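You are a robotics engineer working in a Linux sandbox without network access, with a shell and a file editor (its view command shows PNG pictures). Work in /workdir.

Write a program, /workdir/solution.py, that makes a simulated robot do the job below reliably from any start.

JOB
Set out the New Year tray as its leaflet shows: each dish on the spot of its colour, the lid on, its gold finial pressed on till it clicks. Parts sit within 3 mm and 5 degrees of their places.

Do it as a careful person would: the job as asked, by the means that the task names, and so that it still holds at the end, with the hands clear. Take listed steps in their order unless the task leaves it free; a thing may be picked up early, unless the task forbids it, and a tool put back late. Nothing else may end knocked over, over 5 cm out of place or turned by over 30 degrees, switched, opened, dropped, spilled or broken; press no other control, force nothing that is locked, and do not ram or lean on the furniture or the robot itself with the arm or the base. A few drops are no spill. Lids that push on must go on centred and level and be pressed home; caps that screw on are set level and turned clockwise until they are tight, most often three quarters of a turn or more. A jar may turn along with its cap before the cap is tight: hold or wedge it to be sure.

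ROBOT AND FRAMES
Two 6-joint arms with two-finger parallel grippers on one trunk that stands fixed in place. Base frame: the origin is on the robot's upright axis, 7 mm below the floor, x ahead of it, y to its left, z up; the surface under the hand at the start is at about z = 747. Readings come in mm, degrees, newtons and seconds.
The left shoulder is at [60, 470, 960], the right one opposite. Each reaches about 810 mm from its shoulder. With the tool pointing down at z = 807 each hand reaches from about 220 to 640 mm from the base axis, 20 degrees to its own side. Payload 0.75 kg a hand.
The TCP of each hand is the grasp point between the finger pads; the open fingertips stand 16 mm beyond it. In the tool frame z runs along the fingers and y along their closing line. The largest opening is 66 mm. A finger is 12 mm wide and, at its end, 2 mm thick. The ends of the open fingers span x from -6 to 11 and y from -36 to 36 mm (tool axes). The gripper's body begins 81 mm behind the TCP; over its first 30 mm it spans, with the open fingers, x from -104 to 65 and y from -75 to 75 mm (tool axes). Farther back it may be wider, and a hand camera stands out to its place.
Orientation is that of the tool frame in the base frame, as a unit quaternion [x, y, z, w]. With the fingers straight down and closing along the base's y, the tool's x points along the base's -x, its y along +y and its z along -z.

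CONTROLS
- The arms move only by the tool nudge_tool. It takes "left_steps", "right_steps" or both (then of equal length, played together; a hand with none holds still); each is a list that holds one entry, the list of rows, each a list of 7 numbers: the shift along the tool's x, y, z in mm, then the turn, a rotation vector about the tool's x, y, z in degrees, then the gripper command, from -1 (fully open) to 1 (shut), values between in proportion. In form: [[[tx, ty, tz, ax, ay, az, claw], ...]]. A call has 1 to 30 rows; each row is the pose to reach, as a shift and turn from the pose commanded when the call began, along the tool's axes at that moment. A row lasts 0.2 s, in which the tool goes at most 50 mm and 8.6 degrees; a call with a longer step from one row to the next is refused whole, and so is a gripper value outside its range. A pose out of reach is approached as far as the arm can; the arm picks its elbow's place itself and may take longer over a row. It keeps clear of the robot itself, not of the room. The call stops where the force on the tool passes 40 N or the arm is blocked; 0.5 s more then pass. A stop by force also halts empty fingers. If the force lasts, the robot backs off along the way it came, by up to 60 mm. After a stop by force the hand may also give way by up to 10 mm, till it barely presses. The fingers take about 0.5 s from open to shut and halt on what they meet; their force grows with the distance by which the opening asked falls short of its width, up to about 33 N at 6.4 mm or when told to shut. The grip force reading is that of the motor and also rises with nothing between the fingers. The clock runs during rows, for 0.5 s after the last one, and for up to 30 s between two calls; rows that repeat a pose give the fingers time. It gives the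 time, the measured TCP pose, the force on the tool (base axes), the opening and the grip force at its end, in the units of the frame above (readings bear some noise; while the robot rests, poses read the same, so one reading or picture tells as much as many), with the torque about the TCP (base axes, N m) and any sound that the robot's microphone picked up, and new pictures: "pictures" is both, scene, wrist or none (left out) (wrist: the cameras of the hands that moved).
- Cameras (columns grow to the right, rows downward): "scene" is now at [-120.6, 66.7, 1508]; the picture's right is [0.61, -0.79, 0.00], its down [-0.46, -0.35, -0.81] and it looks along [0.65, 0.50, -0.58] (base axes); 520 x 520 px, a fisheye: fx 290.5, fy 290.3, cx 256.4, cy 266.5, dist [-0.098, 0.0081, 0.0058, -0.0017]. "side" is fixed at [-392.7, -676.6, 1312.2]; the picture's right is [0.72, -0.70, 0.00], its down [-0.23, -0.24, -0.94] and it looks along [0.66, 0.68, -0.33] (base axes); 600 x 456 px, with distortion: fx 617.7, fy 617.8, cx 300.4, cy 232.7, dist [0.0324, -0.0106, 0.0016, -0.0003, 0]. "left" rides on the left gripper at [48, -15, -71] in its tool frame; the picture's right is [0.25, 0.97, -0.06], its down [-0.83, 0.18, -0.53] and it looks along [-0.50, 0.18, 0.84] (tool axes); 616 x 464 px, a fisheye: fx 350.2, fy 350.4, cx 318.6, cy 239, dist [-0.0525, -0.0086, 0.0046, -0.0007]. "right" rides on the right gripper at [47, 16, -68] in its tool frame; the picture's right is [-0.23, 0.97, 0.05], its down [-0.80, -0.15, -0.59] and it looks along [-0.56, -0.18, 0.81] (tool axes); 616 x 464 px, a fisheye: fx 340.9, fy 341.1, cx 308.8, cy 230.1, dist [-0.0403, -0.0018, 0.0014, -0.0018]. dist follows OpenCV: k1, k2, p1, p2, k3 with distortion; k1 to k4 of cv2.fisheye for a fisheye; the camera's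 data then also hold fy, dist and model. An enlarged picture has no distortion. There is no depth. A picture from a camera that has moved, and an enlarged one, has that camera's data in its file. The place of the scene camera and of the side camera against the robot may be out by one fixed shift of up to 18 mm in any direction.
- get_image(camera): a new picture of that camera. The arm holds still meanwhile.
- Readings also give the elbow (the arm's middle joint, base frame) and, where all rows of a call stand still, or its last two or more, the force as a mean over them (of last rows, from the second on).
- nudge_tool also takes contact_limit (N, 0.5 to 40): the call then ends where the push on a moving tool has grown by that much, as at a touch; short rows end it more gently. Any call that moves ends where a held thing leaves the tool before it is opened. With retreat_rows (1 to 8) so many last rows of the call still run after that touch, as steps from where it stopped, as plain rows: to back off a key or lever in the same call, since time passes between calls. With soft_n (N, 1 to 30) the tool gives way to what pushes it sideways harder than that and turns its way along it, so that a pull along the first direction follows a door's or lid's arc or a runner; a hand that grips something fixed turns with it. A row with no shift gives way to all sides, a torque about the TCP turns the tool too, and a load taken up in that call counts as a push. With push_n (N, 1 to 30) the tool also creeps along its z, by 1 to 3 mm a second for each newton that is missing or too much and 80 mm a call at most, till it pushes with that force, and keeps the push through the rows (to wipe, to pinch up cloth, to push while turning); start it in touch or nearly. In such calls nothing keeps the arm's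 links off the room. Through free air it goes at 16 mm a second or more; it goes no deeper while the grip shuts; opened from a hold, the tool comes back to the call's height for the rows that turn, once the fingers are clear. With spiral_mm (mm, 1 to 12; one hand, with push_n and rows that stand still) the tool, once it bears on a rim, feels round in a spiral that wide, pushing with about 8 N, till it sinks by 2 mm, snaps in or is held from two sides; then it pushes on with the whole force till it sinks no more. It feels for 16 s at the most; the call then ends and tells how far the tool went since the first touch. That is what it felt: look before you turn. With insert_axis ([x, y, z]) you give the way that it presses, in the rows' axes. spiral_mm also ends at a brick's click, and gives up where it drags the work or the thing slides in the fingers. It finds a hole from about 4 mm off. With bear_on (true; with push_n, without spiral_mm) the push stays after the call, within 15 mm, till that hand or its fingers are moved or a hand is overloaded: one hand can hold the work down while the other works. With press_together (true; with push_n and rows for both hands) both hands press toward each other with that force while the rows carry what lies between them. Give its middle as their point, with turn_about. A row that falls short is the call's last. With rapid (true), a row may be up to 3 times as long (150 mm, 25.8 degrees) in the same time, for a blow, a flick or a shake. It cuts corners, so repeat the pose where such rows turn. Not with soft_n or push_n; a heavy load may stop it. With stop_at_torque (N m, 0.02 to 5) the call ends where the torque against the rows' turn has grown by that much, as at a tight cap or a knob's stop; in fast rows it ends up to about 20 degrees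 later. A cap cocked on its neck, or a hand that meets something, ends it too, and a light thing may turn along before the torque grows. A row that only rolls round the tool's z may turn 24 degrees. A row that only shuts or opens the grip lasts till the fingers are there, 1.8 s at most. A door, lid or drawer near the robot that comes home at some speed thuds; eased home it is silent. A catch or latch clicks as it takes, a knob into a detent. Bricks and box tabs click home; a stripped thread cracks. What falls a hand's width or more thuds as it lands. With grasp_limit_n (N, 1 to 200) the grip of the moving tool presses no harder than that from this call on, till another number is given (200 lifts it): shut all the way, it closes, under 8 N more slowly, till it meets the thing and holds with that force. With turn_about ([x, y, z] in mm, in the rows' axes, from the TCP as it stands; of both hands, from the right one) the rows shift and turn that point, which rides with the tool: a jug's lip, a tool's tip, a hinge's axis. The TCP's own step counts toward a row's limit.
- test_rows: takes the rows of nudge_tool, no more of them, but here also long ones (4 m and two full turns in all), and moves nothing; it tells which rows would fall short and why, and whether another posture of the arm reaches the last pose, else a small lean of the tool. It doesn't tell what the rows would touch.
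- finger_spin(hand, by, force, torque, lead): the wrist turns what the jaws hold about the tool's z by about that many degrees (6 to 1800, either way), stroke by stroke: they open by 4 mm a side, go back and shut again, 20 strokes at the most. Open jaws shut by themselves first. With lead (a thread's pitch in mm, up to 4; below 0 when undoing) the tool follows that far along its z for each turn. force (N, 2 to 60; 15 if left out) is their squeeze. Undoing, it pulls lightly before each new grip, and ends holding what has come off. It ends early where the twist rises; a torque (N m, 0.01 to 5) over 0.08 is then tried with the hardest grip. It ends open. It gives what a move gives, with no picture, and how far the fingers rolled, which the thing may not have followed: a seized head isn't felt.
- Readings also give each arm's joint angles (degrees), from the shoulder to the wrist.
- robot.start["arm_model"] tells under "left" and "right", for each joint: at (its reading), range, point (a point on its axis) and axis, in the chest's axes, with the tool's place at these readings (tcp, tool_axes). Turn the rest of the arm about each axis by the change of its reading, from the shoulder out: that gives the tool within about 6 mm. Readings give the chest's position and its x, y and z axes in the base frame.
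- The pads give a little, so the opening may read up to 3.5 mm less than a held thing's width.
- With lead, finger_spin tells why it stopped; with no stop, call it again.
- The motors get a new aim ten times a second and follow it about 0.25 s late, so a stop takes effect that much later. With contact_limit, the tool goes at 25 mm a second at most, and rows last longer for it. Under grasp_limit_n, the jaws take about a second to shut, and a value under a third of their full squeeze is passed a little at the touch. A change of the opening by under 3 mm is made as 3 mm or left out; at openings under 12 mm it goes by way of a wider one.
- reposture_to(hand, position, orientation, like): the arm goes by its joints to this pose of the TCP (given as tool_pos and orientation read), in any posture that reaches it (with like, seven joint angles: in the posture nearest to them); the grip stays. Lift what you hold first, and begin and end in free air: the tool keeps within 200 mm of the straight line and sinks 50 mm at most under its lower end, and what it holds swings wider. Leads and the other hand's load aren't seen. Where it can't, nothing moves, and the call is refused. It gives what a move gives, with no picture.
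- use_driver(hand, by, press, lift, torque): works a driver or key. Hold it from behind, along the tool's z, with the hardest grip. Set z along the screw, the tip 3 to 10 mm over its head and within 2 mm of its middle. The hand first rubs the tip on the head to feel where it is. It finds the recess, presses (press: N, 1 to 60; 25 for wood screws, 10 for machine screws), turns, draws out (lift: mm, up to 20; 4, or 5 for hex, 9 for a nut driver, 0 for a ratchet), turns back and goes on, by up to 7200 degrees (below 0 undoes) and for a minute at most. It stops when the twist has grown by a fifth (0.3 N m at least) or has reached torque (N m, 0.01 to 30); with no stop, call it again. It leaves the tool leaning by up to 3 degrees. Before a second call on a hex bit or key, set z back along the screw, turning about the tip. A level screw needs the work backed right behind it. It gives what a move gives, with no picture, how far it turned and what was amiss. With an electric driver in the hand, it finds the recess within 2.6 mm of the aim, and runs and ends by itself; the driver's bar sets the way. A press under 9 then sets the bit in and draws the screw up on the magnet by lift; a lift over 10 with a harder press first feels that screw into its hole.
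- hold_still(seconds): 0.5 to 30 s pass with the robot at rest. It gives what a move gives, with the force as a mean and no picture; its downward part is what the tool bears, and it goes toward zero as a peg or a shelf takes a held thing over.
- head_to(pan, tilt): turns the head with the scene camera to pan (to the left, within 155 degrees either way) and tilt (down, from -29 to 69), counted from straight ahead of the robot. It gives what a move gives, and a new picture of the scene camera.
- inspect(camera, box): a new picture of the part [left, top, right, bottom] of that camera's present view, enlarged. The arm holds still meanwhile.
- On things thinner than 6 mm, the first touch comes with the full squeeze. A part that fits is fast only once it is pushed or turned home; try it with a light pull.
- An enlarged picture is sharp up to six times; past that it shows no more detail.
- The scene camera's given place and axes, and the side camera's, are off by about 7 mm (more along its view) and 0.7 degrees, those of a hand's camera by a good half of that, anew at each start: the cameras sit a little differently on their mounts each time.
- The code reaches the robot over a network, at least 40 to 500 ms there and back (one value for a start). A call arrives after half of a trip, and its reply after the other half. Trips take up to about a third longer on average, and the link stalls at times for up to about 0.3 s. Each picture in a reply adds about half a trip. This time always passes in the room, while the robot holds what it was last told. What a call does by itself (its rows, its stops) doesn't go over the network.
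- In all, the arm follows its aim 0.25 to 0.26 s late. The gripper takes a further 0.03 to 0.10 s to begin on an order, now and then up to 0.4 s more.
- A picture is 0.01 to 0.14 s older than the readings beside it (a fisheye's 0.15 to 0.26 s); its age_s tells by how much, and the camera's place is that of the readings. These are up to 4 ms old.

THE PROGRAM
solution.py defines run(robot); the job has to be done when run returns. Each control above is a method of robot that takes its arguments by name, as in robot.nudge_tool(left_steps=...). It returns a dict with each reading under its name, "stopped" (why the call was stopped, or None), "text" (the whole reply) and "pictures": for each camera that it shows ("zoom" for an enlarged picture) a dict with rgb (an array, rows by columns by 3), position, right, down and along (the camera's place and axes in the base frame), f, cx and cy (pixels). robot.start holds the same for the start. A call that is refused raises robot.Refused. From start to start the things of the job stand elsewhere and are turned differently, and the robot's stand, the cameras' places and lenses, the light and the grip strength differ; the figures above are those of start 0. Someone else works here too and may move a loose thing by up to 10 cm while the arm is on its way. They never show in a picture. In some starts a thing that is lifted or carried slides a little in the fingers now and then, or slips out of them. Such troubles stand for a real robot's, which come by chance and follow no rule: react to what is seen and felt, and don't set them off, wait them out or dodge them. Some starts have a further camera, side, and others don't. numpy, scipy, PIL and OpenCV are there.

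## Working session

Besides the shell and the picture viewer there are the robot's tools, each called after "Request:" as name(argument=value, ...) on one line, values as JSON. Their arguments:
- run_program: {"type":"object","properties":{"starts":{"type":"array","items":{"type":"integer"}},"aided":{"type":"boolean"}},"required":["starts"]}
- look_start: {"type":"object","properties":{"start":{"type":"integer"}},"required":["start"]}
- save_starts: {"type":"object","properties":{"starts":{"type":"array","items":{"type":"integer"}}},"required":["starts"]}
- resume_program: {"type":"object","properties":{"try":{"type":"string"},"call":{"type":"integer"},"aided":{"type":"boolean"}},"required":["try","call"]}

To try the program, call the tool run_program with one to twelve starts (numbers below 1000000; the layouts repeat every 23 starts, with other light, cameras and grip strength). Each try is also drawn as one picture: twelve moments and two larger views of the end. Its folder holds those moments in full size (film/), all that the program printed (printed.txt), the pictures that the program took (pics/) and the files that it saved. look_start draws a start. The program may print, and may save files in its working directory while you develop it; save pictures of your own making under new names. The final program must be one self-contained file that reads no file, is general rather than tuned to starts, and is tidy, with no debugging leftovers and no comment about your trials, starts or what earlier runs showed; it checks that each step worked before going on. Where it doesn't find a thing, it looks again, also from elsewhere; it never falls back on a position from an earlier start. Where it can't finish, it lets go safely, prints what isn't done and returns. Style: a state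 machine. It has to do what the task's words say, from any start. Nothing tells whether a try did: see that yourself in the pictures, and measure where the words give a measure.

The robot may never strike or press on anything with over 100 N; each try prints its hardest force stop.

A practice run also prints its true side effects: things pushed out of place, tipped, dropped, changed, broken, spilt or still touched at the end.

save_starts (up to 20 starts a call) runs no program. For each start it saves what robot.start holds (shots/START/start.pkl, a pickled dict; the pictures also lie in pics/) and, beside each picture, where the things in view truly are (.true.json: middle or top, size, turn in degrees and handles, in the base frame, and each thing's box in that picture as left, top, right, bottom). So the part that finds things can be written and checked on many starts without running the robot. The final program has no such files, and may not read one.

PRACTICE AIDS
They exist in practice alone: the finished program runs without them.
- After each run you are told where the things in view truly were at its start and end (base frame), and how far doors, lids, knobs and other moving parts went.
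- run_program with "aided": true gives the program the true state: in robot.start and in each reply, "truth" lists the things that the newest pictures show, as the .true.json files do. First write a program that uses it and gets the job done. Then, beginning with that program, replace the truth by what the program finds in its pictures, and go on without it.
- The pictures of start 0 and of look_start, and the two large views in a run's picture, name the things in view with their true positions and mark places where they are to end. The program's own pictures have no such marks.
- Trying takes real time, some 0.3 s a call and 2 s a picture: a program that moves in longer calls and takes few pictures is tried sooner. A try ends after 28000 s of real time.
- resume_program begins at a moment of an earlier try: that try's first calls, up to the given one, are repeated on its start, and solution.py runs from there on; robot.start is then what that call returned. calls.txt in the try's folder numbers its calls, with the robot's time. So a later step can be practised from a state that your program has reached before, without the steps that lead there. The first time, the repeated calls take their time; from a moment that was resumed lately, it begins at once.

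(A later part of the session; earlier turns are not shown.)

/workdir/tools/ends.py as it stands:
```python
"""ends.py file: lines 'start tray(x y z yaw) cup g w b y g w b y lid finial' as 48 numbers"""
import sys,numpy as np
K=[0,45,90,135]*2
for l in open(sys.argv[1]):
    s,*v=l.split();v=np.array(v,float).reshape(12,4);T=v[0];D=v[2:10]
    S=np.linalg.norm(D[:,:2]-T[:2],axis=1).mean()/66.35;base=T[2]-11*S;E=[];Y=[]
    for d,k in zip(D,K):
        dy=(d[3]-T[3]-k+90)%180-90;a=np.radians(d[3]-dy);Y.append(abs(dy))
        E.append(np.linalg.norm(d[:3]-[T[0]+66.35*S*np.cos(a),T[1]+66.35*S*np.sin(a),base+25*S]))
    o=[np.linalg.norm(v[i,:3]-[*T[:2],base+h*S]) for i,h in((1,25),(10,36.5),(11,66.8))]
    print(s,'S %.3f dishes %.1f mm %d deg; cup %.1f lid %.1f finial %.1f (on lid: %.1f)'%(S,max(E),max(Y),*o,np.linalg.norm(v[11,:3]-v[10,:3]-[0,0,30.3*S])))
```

View /workdir/runs/056_start4020/film.png

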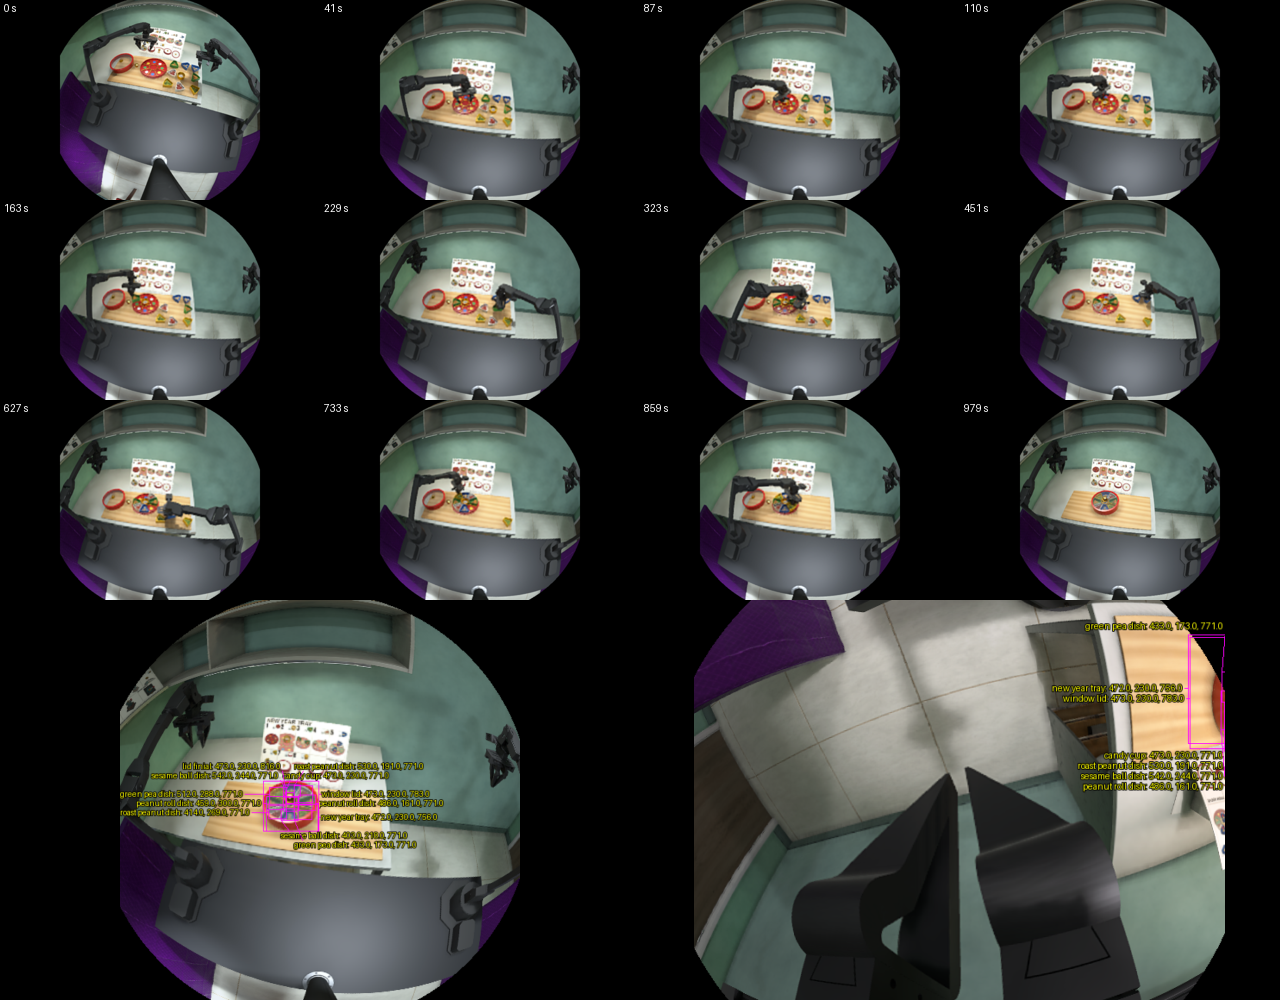

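Request:
run_program(starts=[4026,4027,4028,4029,4030,4031,4032,4033,4034,4035,4036,4037])

```text
start 4026: the program ran to its end; ended at 1037 s after 575 calls; force stops 0; side effects: none; picture: runs/057_start4026/film.png
truly, at the start (base frame, mm): new year tray middle [471.0, 164.0, 767.0], turned -80.0 degrees; candy cup middle [450.0, -99.0, 773.0], turned 152.0 degrees; peanut roll dish middle [342.0, -16.0, 773.0], turned 72.0 degrees; roast peanut dish middle [549.0, -117.0, 773.0], turned 134.0 degrees; sesame ball dish middle [415.0, -222.0, 773.0], turned 146.0 degrees; green pea dish middle [473.0, -24.0, 773.0], turned 31.0 degrees; peanut roll dish middle [562.0, -25.0, 773.0], turned 39.0 degrees; roast peanut dish middle [310.0, -221.0, 773.0], turned 2.0 degrees; sesame ball dish middle [563.0, -209.0, 773.0], turned -79.0 degrees; green pea dish middle [346.0, -96.0, 773.0], turned -4.0 degrees; window lid middle [478.0, 417.0, 785.0], turned -164.0 degrees; lid finial middle [307.0, 365.0, 771.0], turned -75.0 degrees; new year tray board middle [464.0, 151.0, 750.0], turned -92.0 degrees; new year tray leaflet middle [782.0, 214.0, 877.0], turned -87.0 degrees
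truly, at the end (base frame, mm): new year tray middle [471.0, 164.0, 767.0], turned -80.0 degrees; candy cup middle [471.0, 164.0, 782.0], turned 155.0 degrees; peanut roll dish middle [460.0, 231.0, 782.0], turned 100.0 degrees; roast peanut dish middle [415.0, 203.0, 782.0], turned 145.0 degrees; sesame ball dish middle [404.0, 153.0, 782.0], turned -171.0 degrees; green pea dish middle [432.0, 108.0, 782.0], turned -126.0 degrees; peanut roll dish middle [482.0, 98.0, 782.0], turned -80.0 degrees; roast peanut dish middle [527.0, 125.0, 782.0], turned -35.0 degrees; sesame ball dish middle [539.0, 175.0, 782.0], turned 9.0 degrees; green pea dish middle [511.0, 220.0, 782.0], turned 55.0 degrees; window lid middle [472.0, 164.0, 793.0], turned 171.0 degrees; lid finial middle [472.0, 164.0, 825.0], turned -105.0 degrees
Done: the dishes are on their spots, the lid is on and the finial has clicked.

start 4027: the program ran to its end; ended at 949 s after 596 calls; force stops 0; side effects: none; picture: runs/057_start4027/film.png
truly, at the start (base frame, mm): new year tray middle [481.0, 162.0, 766.0], turned -106.0 degrees; candy cup middle [421.0, -116.0, 772.0], turned 129.0 degrees; peanut roll dish middle [293.0, 14.0, 772.0], turned 86.0 degrees; roast peanut dish middle [343.0, -196.0, 772.0], turned -148.0 degrees; sesame ball dish middle [436.0, -228.0, 772.0], turned 8.0 degrees; green pea dish middle [549.0, -122.0, 772.0], turned 175.0 degrees; peanut roll dish middle [530.0, -3.0, 772.0], turned 106.0 degrees; roast peanut dish middle [441.0, -25.0, 772.0], turned -1.0 degrees; sesame ball dish middle [595.0, -202.0, 772.0], turned 152.0 degrees; green pea dish middle [334.0, -115.0, 772.0], turned -48.0 degrees; window lid middle [428.0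, 458.0, 784.0], turned 63.0 degrees; lid finial middle [285.0, 317.0, 769.0], turned -124.0 degrees; new year tray board middle [449.0, 150.0, 748.0], turned -92.0 degrees
truly, at the end (base frame, mm): new year tray middle [481.0, 162.0, 766.0], turned -106.0 degrees; candy cup middle [481.0, 162.0, 780.0], turned 171.0 degrees; peanut roll dish middle [499.0, 228.0, 780.0], turned 74.0 degrees; roast peanut dish middle [449.0, 222.0, 780.0], turned 119.0 degrees; sesame ball dish middle [416.0, 180.0, 780.0], turned 164.0 degrees; green pea dish middle [541.0, 195.0, 780.0], turned 29.0 degrees; peanut roll dish middle [463.0, 97.0, 780.0], turned -106.0 degrees; roast peanut dish middle [514.0, 104.0, 780.0], turned -61.0 degrees; sesame ball dish middle [547.0, 143.0, 780.0], turned -16.0 degrees; green pea dish middle [422.0, 129.0, 780.0], turned -151.0 degrees; window lid middle [480.0, 163.0, 792.0], turned 23.0 degrees; lid finial middle [480.0, 163.0, 823.0], turned -176.0 degrees
Setback in grasp: the white dish has been moved
Done: the dishes are on their spots, the lid is on and the finial has clicked.

start 4028: the program ran to its end; ended at 602 s after 391 calls; force stops 0; side effects: none; picture: runs/057_start4028/film.png
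truly, at the start (base frame, mm): new year tray middle [447.0, 362.0, 756.0], turned -84.0 degrees; candy cup middle [423.0, 116.0, 762.0], turned 12.0 degrees; peanut roll dish middle [546.0, 171.0, 762.0], turned 150.0 degrees; roast peanut dish middle [296.0, -22.0, 762.0], turned -79.0 degrees; sesame ball dish middle [541.0, 81.0, 762.0], turned 111.0 degrees; green pea dish middle [559.0, -19.0, 762.0], turned 15.0 degrees; peanut roll dish middle [260.0, 336.0, 762.0], turned -16.0 degrees; roast peanut dish middle [311.0, 99.0, 762.0], turned 69.0 degrees; sesame ball dish middle [280.0, 231.0, 762.0], turned -23.0 degrees; green pea dish middle [453.0, 3.0, 762.0], turned 76.0 degrees; window lid middle [365.0, 686.0, 773.0], turned -61.0 degrees; lid finial middle [244.0, 445.0, 759.0], turned -94.0 degrees; new year tray board middle [418.0, 333.0, 739.0], turned -85.0 degrees; new year tray leaflet middle [726.0, 425.0, 866.0], turned -75.0 degrees
truly, at the end (base frame, mm): new year tray middle [446.0, 363.0, 756.0], turned -84.0 degrees; candy cup middle [447.0, 363.0, 769.0], turned 44.0 degrees; peanut roll dish middle [452.0, 298.0, 769.0], turned -84.0 degrees; roast peanut dish middle [496.0, 323.0, 769.0], turned -39.0 degrees; sesame ball dish middle [382.0, 355.0, 769.0], turned -173.0 degrees; green pea dish middle [486.0, 413.0, 769.0], turned 51.0 degrees; peanut roll dish middle [438.0, 426.0, 769.0], turned 96.0 degrees; roast peanut dish middle [396.0, 403.0, 769.0], turned 142.0 degrees; sesame ball dish middle [509.0, 370.0, 769.0], turned 6.0 degrees; green pea dish middle [406.0, 312.0, 769.0], turned -129.0 degrees; window lid middle [446.0, 363.0, 781.0], turned -109.0 degrees; lid finial middle [446.0, 363.0, 810.0], turned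 -94.0 degrees
Done: the dishes are on their spots, the lid is on and the finial has clicked.

start 4029: the program ran to its end; ended at 811 s after 520 calls; force stops 0; side effects: none; picture: runs/057_start4029/film.png
truly, at the start (base frame, mm): new year tray middle [510.0, 216.0, 765.0], turned -82.0 degrees; candy cup middle [485.0, -68.0, 771.0], turned -168.0 degrees; peanut roll dish middle [571.0, 30.0, 771.0], turned -155.0 degrees; roast peanut dish middle [427.0, -164.0, 771.0], turned 125.0 degrees; sesame ball dish middle [332.0, -131.0, 771.0], turned 165.0 degrees; green pea dish middle [589.0, -67.0, 771.0], turned -105.0 degrees; peanut roll dish middle [382.0, 37.0, 771.0], turned 29.0 degrees; roast peanut dish middle [601.0, -166.0, 771.0], turned -34.0 degrees; sesame ball dish middle [373.0, -57.0, 771.0], turned -44.0 degrees; green pea dish middle [465.0, 62.0, 771.0], turned -58.0 degrees; window lid middle [509.0, 485.0, 783.0], turned 169.0 degrees; lid finial middle [354.0, 346.0, 769.0], turned 179.0 degrees; new year tray board middle [479.0, 204.0, 748.0], turned -90.0 degrees
truly, at the end (base frame, mm): new year tray middle [507.0, 219.0, 765.0], turned -83.0 degrees; candy cup middle [507.0, 218.0, 779.0], turned -109.0 degrees; peanut roll dish middle [516.0, 152.0, 779.0], turned -82.0 degrees; roast peanut dish middle [454.0, 259.0, 779.0], turned 143.0 degrees; sesame ball dish middle [440.0, 211.0, 779.0], turned -173.0 degrees; green pea dish middle [548.0, 272.0, 779.0], turned 52.0 degrees; peanut roll dish middle [499.0, 285.0, 779.0], turned 98.0 degrees; roast peanut dish middle [560.0, 178.0, 779.0], turned -38.0 degrees; sesame ball dish middle [573.0, 227.0, 779.0], turned 8.0 degrees; green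 pea dish middle [467.0, 165.0, 779.0], turned -128.0 degrees; window lid middle [507.0, 219.0, 791.0], turned 142.0 degrees; lid finial middle [507.0, 219.0, 822.0], turned 152.0 degrees
Done: the dishes are on their spots, the lid is on and the finial has clicked.

start 4030: the program ran to its end; ended at 731 s after 449 calls; force stops 0; side effects: none; picture: runs/057_start4030/film.png
truly, at the start (base frame, mm): new year tray middle [477.0, 299.0, 765.0], turned -10.0 degrees; candy cup middle [450.0, 29.0, 771.0], turned -54.0 degrees; peanut roll dish middle [353.0, 159.0, 771.0], turned 42.0 degrees; roast peanut dish middle [549.0, 54.0, 771.0], turned 92.0 degrees; sesame ball dish middle [361.0, 30.0, 771.0], turned 38.0 degrees; green pea dish middle [323.0, -76.0, 771.0], turned -150.0 degrees; peanut roll dish middle [483.0, -73.0, 771.0], turned -13.0 degrees; roast peanut dish middle [596.0, -63.0, 771.0], turned -18.0 degrees; sesame ball dish middle [565.0, 154.0, 771.0], turned 71.0 degrees; green pea dish middle [444.0, 119.0, 771.0], turned -19.0 degrees; window lid middle [527.0, 529.0, 782.0], turned -96.0 degrees; lid finial middle [345.0, 538.0, 768.0], turned -37.0 degrees; new year tray board middle [469.0, 291.0, 748.0], turned -94.0 degrees
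truly, at the end (base frame, mm): new year tray middle [477.0, 299.0, 765.0], turned -10.0 degrees; candy cup middle [478.0, 299.0, 779.0], turned -63.0 degrees; peanut roll dish middle [541.0, 287.0, 779.0], turned -9.0 degrees; roast peanut dish middle [531.0, 336.0, 779.0], turned 36.0 degrees; sesame ball dish middle [489.0, 363.0, 779.0], turned 80.0 degrees; green pea dish middle [441.0, 352.0, 779.0], turned 125.0 degrees; peanut roll dish middle [413.0, 310.0, 779.0], turned 170.0 degrees; roast peanut dish middle [423.0, 262.0, 779.0], turned -145.0 degrees; sesame ball dish middle [466.0, 234.0, 779.0], turned -100.0 degrees; green pea dish middle [515.0, 245.0, 779.0], turned -55.0 degrees; window lid middle [476.0, 299.0, 790.0], turned -130.0 degrees; lid finial middle [476.0, 299.0, 820.0], turned -64.0 degrees
Setback in approach: the green dish has been moved
Setback in carry: the left arm stopped: stopped in row 6 (left hand): the held thing left the tool; the commanded pose is now the measured one
Done: the dishes are on their spots, the lid is on and the finial has clicked.

start 4031: the program ran to its end; ended at 890 s after 541 calls; force stops 0; side effects: none; picture: runs/057_start4031/film.png
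truly, at the start (base frame, mm): new year tray middle [548.0, 189.0, 759.0], turned -96.0 degrees; candy cup middle [534.0, -36.0, 765.0], turned -137.0 degrees; peanut roll dish middle [404.0, 44.0, 765.0], turned 149.0 degrees; roast peanut dish middle [590.0, -105.0, 765.0], turned 23.0 degrees; sesame ball dish middle [606.0, 14.0, 765.0], turned 172.0 degrees; green pea dish middle [362.0, 122.0, 765.0], turned -46.0 degrees; peanut roll dish middle [654.0, -180.0, 765.0], turned -142.0 degrees; roast peanut dish middle [506.0, -175.0, 765.0], turned -68.0 degrees; sesame ball dish middle [382.0, -77.0, 765.0], turned 29.0 degrees; green pea dish middle [359.0, -163.0, 765.0], turned 56.0 degrees; window lid middle [571.0, 440.0, 777.0], turned -83.0 degrees; lid finial middle [410.0, 440.0, 763.0], turned 174.0 degrees; new year tray board middle [530.0, 166.0, 742.0], turned -97.0 degrees
truly, at the end (base frame, mm): new year tray middle [549.0, 188.0, 759.0], turned -96.0 degrees; candy cup middle [549.0, 187.0, 773.0], turned -62.0 degrees; peanut roll dish middle [555.0, 255.0, 773.0], turned 84.0 degrees; roast peanut dish middle [591.0, 136.0, 773.0], turned -51.0 degrees; sesame ball dish middle [615.0, 181.0, 773.0], turned -6.0 degrees; green pea dish middle [496.0, 146.0, 773.0], turned -141.0 degrees; peanut roll dish middle [541.0, 121.0, 773.0], turned -96.0 degrees; roast peanut dish middle [507.0, 240.0, 773.0], turned 129.0 degrees; sesame ball dish middle [481.0, 195.0, 773.0], turned 174.0 degrees; green pea dish middle [601.0, 230.0, 773.0], turned 39.0 degrees; window lid middle [548.0, 188.0, 785.0], turned -107.0 degrees; lid finial middle [548.0, 188.0, 816.0], turned 55.0 degrees
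Done: the dishes are on their spots, the lid is on and the finial has clicked.

start 4032: the program ran to its end; ended at 804 s after 488 calls; force stops 0; side effects: none; picture: runs/057_start4032/film.png
truly, at the start (base frame, mm): new year tray middle [486.0, 277.0, 771.0], turned -82.0 degrees; candy cup middle [440.0, -21.0, 777.0], turned -36.0 degrees; peanut roll dish middle [435.0, 83.0, 777.0], turned 85.0 degrees; roast peanut dish middle [331.0, -2.0, 777.0], turned -49.0 degrees; sesame ball dish middle [574.0, 94.0, 777.0], turned -54.0 degrees; green pea dish middle [465.0, -97.0, 777.0], turned 77.0 degrees; peanut roll dish middle [547.0, -120.0, 777.0], turned 12.0 degrees; roast peanut dish middle [345.0, -106.0, 777.0], turned 96.0 degrees; sesame ball dish middle [550.0, -32.0, 777.0], turned 125.0 degrees; green pea dish middle [299.0, 78.0, 777.0], turned 1.0 degrees; window lid middle [499.0, 516.0, 789.0], turned -111.0 degrees; lid finial middle [340.0, 342.0, 775.0], turned 175.0 degrees; new year tray board middle [463.0, 235.0, 754.0], turned -92.0 degrees; new year tray leaflet middle [762.0, 264.0, 880.0], turned -88.0 degrees
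truly, at the end (base frame, mm): new year tray middle [486.0, 277.0, 771.0], turned -82.0 degrees; candy cup middle [487.0, 276.0, 786.0], turned 34.0 degrees; peanut roll dish middle [477.0, 345.0, 786.0], turned 98.0 degrees; roast peanut dish middle [540.0, 236.0, 786.0], turned -37.0 degrees; sesame ball dish middle [553.0, 286.0, 786.0], turned 8.0 degrees; green pea dish middle [443.0, 222.0, 786.0], turned -127.0 degrees; peanut roll dish middle [496.0, 208.0, 786.0], turned -82.0 degrees; roast peanut dish middle [431.0, 318.0, 786.0], turned 143.0 degrees; sesame ball dish middle [418.0, 267.0, 786.0], turned -172.0 degrees; green pea dish middle [527.0, 331.0, 786.0], turned 53.0 degrees; window lid middle [486.0, 277.0, 798.0], turned -142.0 degrees; lid finial middle [486.0, 277.0, 829.0], turned 163.0 degrees
Setback in approach: the white dish has been moved
Done: the dishes are on their spots, the lid is on and the finial has clicked.

start 4033: the program ran to its end; ended at 880 s after 555 calls; force stops 0; side effects: none; picture: runs/057_start4033/film.png
truly, at the start (base frame, mm): new year tray middle [525.0, 200.0, 755.0], turned -78.0 degrees; candy cup middle [502.0, -84.0, 761.0], turned 65.0 degrees; peanut roll dish middle [617.0, -108.0, 761.0], turned -154.0 degrees; roast peanut dish middle [488.0, 15.0, 761.0], turned -133.0 degrees; sesame ball dish middle [424.0, -181.0, 761.0], turned -109.0 degrees; green pea dish middle [515.0, -173.0, 761.0], turned -64.0 degrees; peanut roll dish middle [410.0, -67.0, 761.0], turned -134.0 degrees; roast peanut dish middle [692.0, -194.0, 758.0], turned -153.0 degrees; sesame ball dish middle [617.0, 1.0, 761.0], turned -141.0 degrees; green pea dish middle [372.0, 169.0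, 761.0], turned -133.0 degrees; window lid middle [555.0, 494.0, 773.0], turned 162.0 degrees; lid finial middle [387.0, 400.0, 759.0], turned -69.0 degrees; new year tray board middle [523.0, 171.0, 738.0], turned -93.0 degrees; new year tray leaflet middle [841.0, 182.0, 865.0], turned -94.0 degrees
truly, at the end (base frame, mm): new year tray middle [520.0, 204.0, 755.0], turned -77.0 degrees; candy cup middle [519.0, 204.0, 769.0], turned 106.0 degrees; peanut roll dish middle [505.0, 268.0, 769.0], turned 103.0 degrees; roast peanut dish middle [465.0, 239.0, 769.0], turned 147.0 degrees; sesame ball dish middle [455.0, 190.0, 769.0], turned -168.0 degrees; green pea dish middle [554.0, 260.0, 769.0], turned 58.0 degrees; peanut roll dish middle [535.0, 139.0, 769.0], turned -77.0 degrees; roast peanut dish middle [575.0, 169.0, 769.0], turned -32.0 degrees; sesame ball dish middle [583.0, 218.0, 769.0], turned 13.0 degrees; green pea dish middle [485.0, 148.0, 769.0], turned -122.0 degrees; window lid middle [520.0, 204.0, 781.0], turned 127.0 degrees; lid finial middle [520.0, 204.0, 811.0], turned -137.0 degrees
Setback in carry: the left arm stopped: stopped in row 7 (left hand): the held thing left the tool; the commanded pose is now the measured one
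Done: the dishes are on their spots, the lid is on and the finial has clicked.

start 4034: the program ran to its end; ended at 1318 s after 695 calls; force stops 0; side effects: none; picture: runs/057_start4034/film.png
truly, at the start (base frame, mm): new year tray middle [532.0, 191.0, 770.0], turned -103.0 degrees; candy cup middle [498.0, -91.0, 776.0], turned -177.0 degrees; peanut roll dish middle [366.0, -167.0, 776.0], turned -67.0 degrees; roast peanut dish middle [599.0, -90.0, 776.0], turned 174.0 degrees; sesame ball dish middle [613.0, -194.0, 776.0], turned -57.0 degrees; green pea dish middle [592.0, 5.0, 776.0], turned 175.0 degrees; peanut roll dish middle [521.0, 25.0, 776.0], turned -132.0 degrees; roast peanut dish middle [414.0, -76.0, 776.0], turned 99.0 degrees; sesame ball dish middle [366.0, 38.0, 776.0], turned 61.0 degrees; green pea dish middle [494.0, -173.0, 776.0], turned -85.0 degrees; window lid middle [529.0, 478.0, 787.0], turned 180.0 degrees; lid finial middle [394.0, 215.0, 774.0], turned -62.0 degrees; new year tray board middle [519.0, 162.0, 754.0], turned -90.0 degrees
truly, at the end (base frame, mm): new year tray middle [539.0, 189.0, 770.0], turned -104.0 degrees; candy cup middle [538.0, 189.0, 784.0], turned -165.0 degrees; peanut roll dish middle [555.0, 251.0, 784.0], turned 76.0 degrees; roast peanut dish middle [572.0, 134.0, 784.0], turned -59.0 degrees; sesame ball dish middle [600.0, 173.0, 784.0], turned -14.0 degrees; green pea dish middle [594.0, 221.0, 784.0], turned 31.0 degrees; peanut roll dish middle [523.0, 127.0, 784.0], turned -104.0 degrees; roast peanut dish middle [506.0, 243.0, 784.0], turned 121.0 degrees; sesame ball dish middle [478.0, 204.0, 784.0], turned 166.0 degrees; green pea dish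 middle [484.0, 156.0, 784.0], turned -148.0 degrees; window lid middle [539.0, 189.0, 795.0], turned 159.0 degrees; lid finial middle [539.0, 189.0, 824.0], turned -53.0 degrees
Setback in lower: the right arm stopped: stopped in row 11 (right hand): the held thing left the tool; the commanded pose is now the measured one
Setback in grasp: the fingers do not get down on the yellow dish
Done: the dishes are on their spots, the lid is on and the finial has clicked.

start 4035: the program ran to its end; ended at 862 s after 535 calls; force stops 0; side effects: none; picture: runs/057_start4035/film.png
truly, at the start (base frame, mm): new year tray middle [562.0, 196.0, 767.0], turned -83.0 degrees; candy cup middle [571.0, -67.0, 773.0], turned 151.0 degrees; peanut roll dish middle [375.0, 157.0, 773.0], turned -161.0 degrees; roast peanut dish middle [508.0, -149.0, 773.0], turned 109.0 degrees; sesame ball dish middle [409.0, 20.0, 773.0], turned 115.0 degrees; green pea dish middle [413.0, -93.0, 773.0], turned -68.0 degrees; peanut roll dish middle [377.0, -167.0, 773.0], turned -47.0 degrees; roast peanut dish middle [677.0, -198.0, 773.0], turned -114.0 degrees; sesame ball dish middle [621.0, 13.0, 773.0], turned -24.0 degrees; green pea dish middle [526.0, 12.0, 773.0], turned 173.0 degrees; window lid middle [580.0, 450.0, 785.0], turned 25.0 degrees; lid finial middle [427.0, 409.0, 771.0], turned -163.0 degrees; new year tray board middle [531.0, 176.0, 750.0], turned -92.0 degrees
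truly, at the end (base frame, mm): new year tray middle [562.0, 196.0, 767.0], turned -83.0 degrees; candy cup middle [562.0, 197.0, 782.0], turned -146.0 degrees; peanut roll dish middle [553.0, 264.0, 782.0], turned 97.0 degrees; roast peanut dish middle [509.0, 237.0, 782.0], turned 142.0 degrees; sesame ball dish middle [494.0, 188.0, 782.0], turned -173.0 degrees; green pea dish middle [604.0, 250.0, 782.0], turned 52.0 degrees; peanut roll dish middle [571.0, 129.0, 782.0], turned -83.0 degrees; roast peanut dish middle [615.0, 154.0, 782.0], turned -38.0 degrees; sesame ball dish middle [630.0, 205.0, 782.0], turned 7.0 degrees; green pea dish middle [521.0, 143.0, 782.0], turned -128.0 degrees; window lid middle [563.0, 197.0, 793.0], turned 2.0 degrees; lid finial middle [563.0, 197.0, 825.0], turned -100.0 degrees
Setback in grasp: the yellow dish has been moved
Done: the dishes are on their spots, the lid is on and the finial has clicked.

start 4036: the program ran to its end; ended at 952 s after 517 calls; force stops 0; side effects: none; picture: runs/057_start4036/film.png
truly, at the start (base frame, mm): new year tray middle [467.0, 202.0, 768.0], turned -73.0 degrees; candy cup middle [432.0, -43.0, 774.0], turned 17.0 degrees; peanut roll dish middle [568.0, 21.0, 774.0], turned 115.0 degrees; roast peanut dish middle [537.0, -98.0, 774.0], turned -136.0 degrees; sesame ball dish middle [443.0, -188.0, 774.0], turned 128.0 degrees; green pea dish middle [333.0, 9.0, 774.0], turned -82.0 degrees; peanut roll dish middle [370.0, -208.0, 774.0], turned 3.0 degrees; roast peanut dish middle [577.0, -207.0, 774.0], turned 126.0 degrees; sesame ball dish middle [291.0, 95.0, 774.0], turned 155.0 degrees; green pea dish middle [332.0, -79.0, 774.0],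 turned -67.0 degrees; window lid middle [454.0, 496.0, 786.0], turned -120.0 degrees; lid finial middle [294.0, 319.0, 772.0], turned 96.0 degrees; new year tray board middle [448.0, 166.0, 751.0], turned -89.0 degrees
truly, at the end (base frame, mm): new year tray middle [470.0, 201.0, 768.0], turned -74.0 degrees; candy cup middle [470.0, 202.0, 782.0], turned 82.0 degrees; peanut roll dish middle [451.0, 264.0, 782.0], turned 106.0 degrees; roast peanut dish middle [526.0, 169.0, 782.0], turned -29.0 degrees; sesame ball dish middle [533.0, 218.0, 782.0], turned 16.0 degrees; green pea dish middle [437.0, 144.0, 782.0], turned -119.0 degrees; peanut roll dish middle [488.0, 138.0, 782.0], turned -74.0 degrees; roast peanut dish middle [412.0, 232.0, 782.0], turned 151.0 degrees; sesame ball dish middle [406.0, 183.0, 782.0], turned -164.0 degrees; green pea dish middle [501.0, 259.0, 782.0], turned 61.0 degrees; window lid middle [469.0, 201.0, 794.0], turned -160.0 degrees; lid finial middle [469.0, 201.0, 824.0], turned 91.0 degrees
Done: the dishes are on their spots, the lid is on and the finial has clicked.

start 4037: the program ran to its end; ended at 754 s after 426 calls; force stops 0; side effects: none; picture: runs/057_start4037/film.png
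truly, at the start (base frame, mm): new year tray middle [478.0, 296.0, 755.0], turned -94.0 degrees; candy cup middle [442.0, 51.0, 761.0], turned -97.0 degrees; peanut roll dish middle [340.0, -53.0, 761.0], turned -81.0 degrees; roast peanut dish middle [479.0, 113.0, 761.0], turned 0.0 degrees; sesame ball dish middle [354.0, 45.0, 761.0], turned 47.0 degrees; green pea dish middle [570.0, 16.0, 761.0], turned -85.0 degrees; peanut roll dish middle [453.0, -57.0, 761.0], turned -121.0 degrees; roast peanut dish middle [578.0, 108.0, 761.0], turned 13.0 degrees; sesame ball dish middle [354.0, 155.0, 761.0], turned 141.0 degrees; green pea dish middle [537.0, -95.0, 761.0], turned 86.0 degrees; window lid middle [533.0, 654.0, 774.0], turned -143.0 degrees; lid finial middle [319.0, 252.0, 759.0], turned 38.0 degrees; new year tray board middle [468.0, 280.0, 737.0], turned -93.0 degrees
truly, at the end (base frame, mm): new year tray middle [478.0, 296.0, 755.0], turned -95.0 degrees; candy cup middle [478.0, 296.0, 770.0], turned -47.0 degrees; peanut roll dish middle [473.0, 227.0, 770.0], turned -95.0 degrees; roast peanut dish middle [523.0, 243.0, 770.0], turned -50.0 degrees; sesame ball dish middle [548.0, 290.0, 770.0], turned -5.0 degrees; green pea dish middle [531.0, 342.0, 770.0], turned 41.0 degrees; peanut roll dish middle [485.0, 365.0, 770.0], turned 85.0 degrees; roast peanut dish middle [434.0, 348.0, 770.0], turned 130.0 degrees; sesame ball dish middle [409.0, 300.0, 770.0], turned 175.0 degrees; green pea dish middle [425.0, 251.0, 770.0], turned -140.0 degrees; window lid middle [479.0, 296.0, 782.0], turned 168.0 degrees; lid finial middle [479.0, 296.0, 814.0], turned 65.0 degrees
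Done: the dishes are on their spots, the lid is on and the finial has clicked.
```

```bash
cd /workdir && cat > /tmp/e057.txt <<'E'
4026 471 164 767 -80 471 164 782 155 460 231 782 100 415 203 782 145 404 153 782 -171 432 108 782 -126 482 98 782 -80 527 125 782 -35 539 175 782 9 511 220 782 55 472 164 793 171 472 164 825 -105
4027 481 162 766 -106 481 162 780 171 499 228 780 74 449 222 780 119 416 180 780 164 541 195 780 29 463 97 780 -106 514 104 780 -61 547 143 780 -16 422 129 780 -151 480 163 792 23 480 163 823 -176
4028 446 363 756 -84 447 363 769 44 452 298 769 -84 496 323 769 -39 382 355 769 -173 486 413 769 51 438 426 769 96 396 403 769 142 509 370 769 6 406 312 769 -129 446 363 781 -109 446 363 810 -94
4029 507 219 765 -83 507 218 779 -109 516 152 779 -82 454 259 779 143 440 211 779 -173 548 272 779 52 499 285 779 98 560 178 779 -38 573 227 779 8 467 165 779 -128 507 219 791 142 507 219 822 152
4030 477 299 765 -10 478 299 779 -63 541 287 779 -9 531 336 779 36 489 363 779 80 441 352 779 125 413 310 779 170 423 262 779 -145 466 234 779 -100 515 245 779 -55 476 299 790 -130 476 299 820 -64
4031 549 188 759 -96 549 187 773 -62 555 255 773 84 591 136 773 -51 615 181 773 -6 496 146 773 -141 541 121 773 -96 507 240 773 129 481 195 773 174 601 230 773 39 548 188 785 -107 548 188 816 55
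4032 486 277 771 -82 487 276 786 34 477 345 786 98 540 236 786 -37 553 286 786 8 443 222 786 -127 496 208 786 -82 431 318 786 143 418 267 786 -172 527 331 786 53 486 277 798 -142 486 277 829 163
4033 520 204 755 -77 519 204 769 106 505 268 769 103 465 239 769 147 455 190 769 -168 554 260 769 58 535 139 769 -77 575 169 769 -32 583 218 769 13 485 148 769 -122 520 204 781 127 520 204 811 -137
4034 539 189 770 -104 538 189 784 -165 555 251 784 76 572 134 784 -59 600 173 784 -14 594 221 784 31 523 127 784 -104 506 243 784 121 478 204 784 166 484 156 784 -148 539 189 795 159 539 189 824 -53
4035 562 196 767 -83 562 197 782 -146 553 264 782 97 509 237 782 142 494 188 782 -173 604 250 782 52 571 129 782 -83 615 154 782 -38 630 205 782 7 521 143 782 -128 563 197 793 2 563 197 825 -100
4036 470 201 768 -74 470 202 782 82 451 264 782 106 526 169 782 -29 533 218 782 16 437 144 782 -119 488 138 782 -74 412 232 782 151 406 183 782 -164 501 259 782 61 469 201 794 -160 469 201 824 91
4037 478 296 755 -95 478 296 770 -47 473 227 770 -95 523 243 770 -50 548 290 770 -5 531 342 770 41 485 365 770 85 434 348 770 130 409 300 770 175 425 251 770 -140 479 296 782 168 479 296 814 65
E
python tools/ends.py /tmp/e057.txt; cp solution.py exp/solution_final4.py; for d in runs/05[67]_*; do echo "${d##*/} $(grep -ci thud $d/calls.txt) $(grep -ci click $d/calls.txt)"; done | head -30; head -5 runs/057_start4034/calls.txt
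```

```text
4026 S 1.027 dishes 1.5 mm 1 deg; cup 0.6 lid 1.0 finial 1.2 (on lid: 0.9)
4027 S 1.023 dishes 1.4 mm 0 deg; cup 0.3 lid 1.4 finial 1.4 (on lid: 0.0)
4028 S 0.968 dishes 1.6 mm 1 deg; cup 1.1 lid 0.3 finial 0.0 (on lid: 0.3)
4029 S 1.009 dishes 1.7 mm 1 deg; cup 1.0 lid 0.3 finial 0.7 (on lid: 0.4)
4030 S 0.984 dishes 1.5 mm 1 deg; cup 1.0 lid 1.0 finial 1.0 (on lid: 0.2)
4031 S 1.013 dishes 1.2 mm 0 deg; cup 1.0 lid 1.0 finial 1.1 (on lid: 0.3)
4032 S 1.034 dishes 1.8 mm 0 deg; cup 1.5 lid 0.6 finial 0.3 (on lid: 0.3)
4033 S 0.990 dishes 1.3 mm 1 deg; cup 1.0 lid 0.8 finial 0.8 (on lid: 0.0)
4034 S 0.959 dishes 1.1 mm 1 deg; cup 1.2 lid 0.5 finial 0.5 (on lid: 0.1)
4035 S 1.024 dishes 1.2 mm 0 deg; cup 1.2 lid 1.4 finial 1.7 (on lid: 1.0)
4036 S 0.989 dishes 1.4 mm 0 deg; cup 1.0 lid 1.3 finial 1.3 (on lid: 0.0)
4037 S 1.046 dishes 2.1 mm 1 deg; cup 0.4 lid 1.1 finial 1.2 (on lid: 0.3)
056_start4014 0 0
056_start4015 0 0
056_start4016 0 0
056_start4017 0 0
056_start4018 0 0
056_start4019 0 0
056_start4020 0 0
056_start4021 0 0
056_start4022 0 0
056_start4023 0 0
056_start4024 0 0
056_start4025 0 0
057_start4026 0 0
057_start4027 0 0
057_start4028 0 0
057_start4029 0 0
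057_start4030 0 0
057_start4031 0 0
057_start4032 0 0
057_start4033 0 0
057_start4034 0 0
057_start4035 0 0
057_start4036 0 0
057_start4037 0 0
1 1.9 s nudge_tool
2 3.0 s reposture_to
3 6.4 s nudge_tool
4 7.8 s nudge_tool
5 8.8 s reposture_to
```

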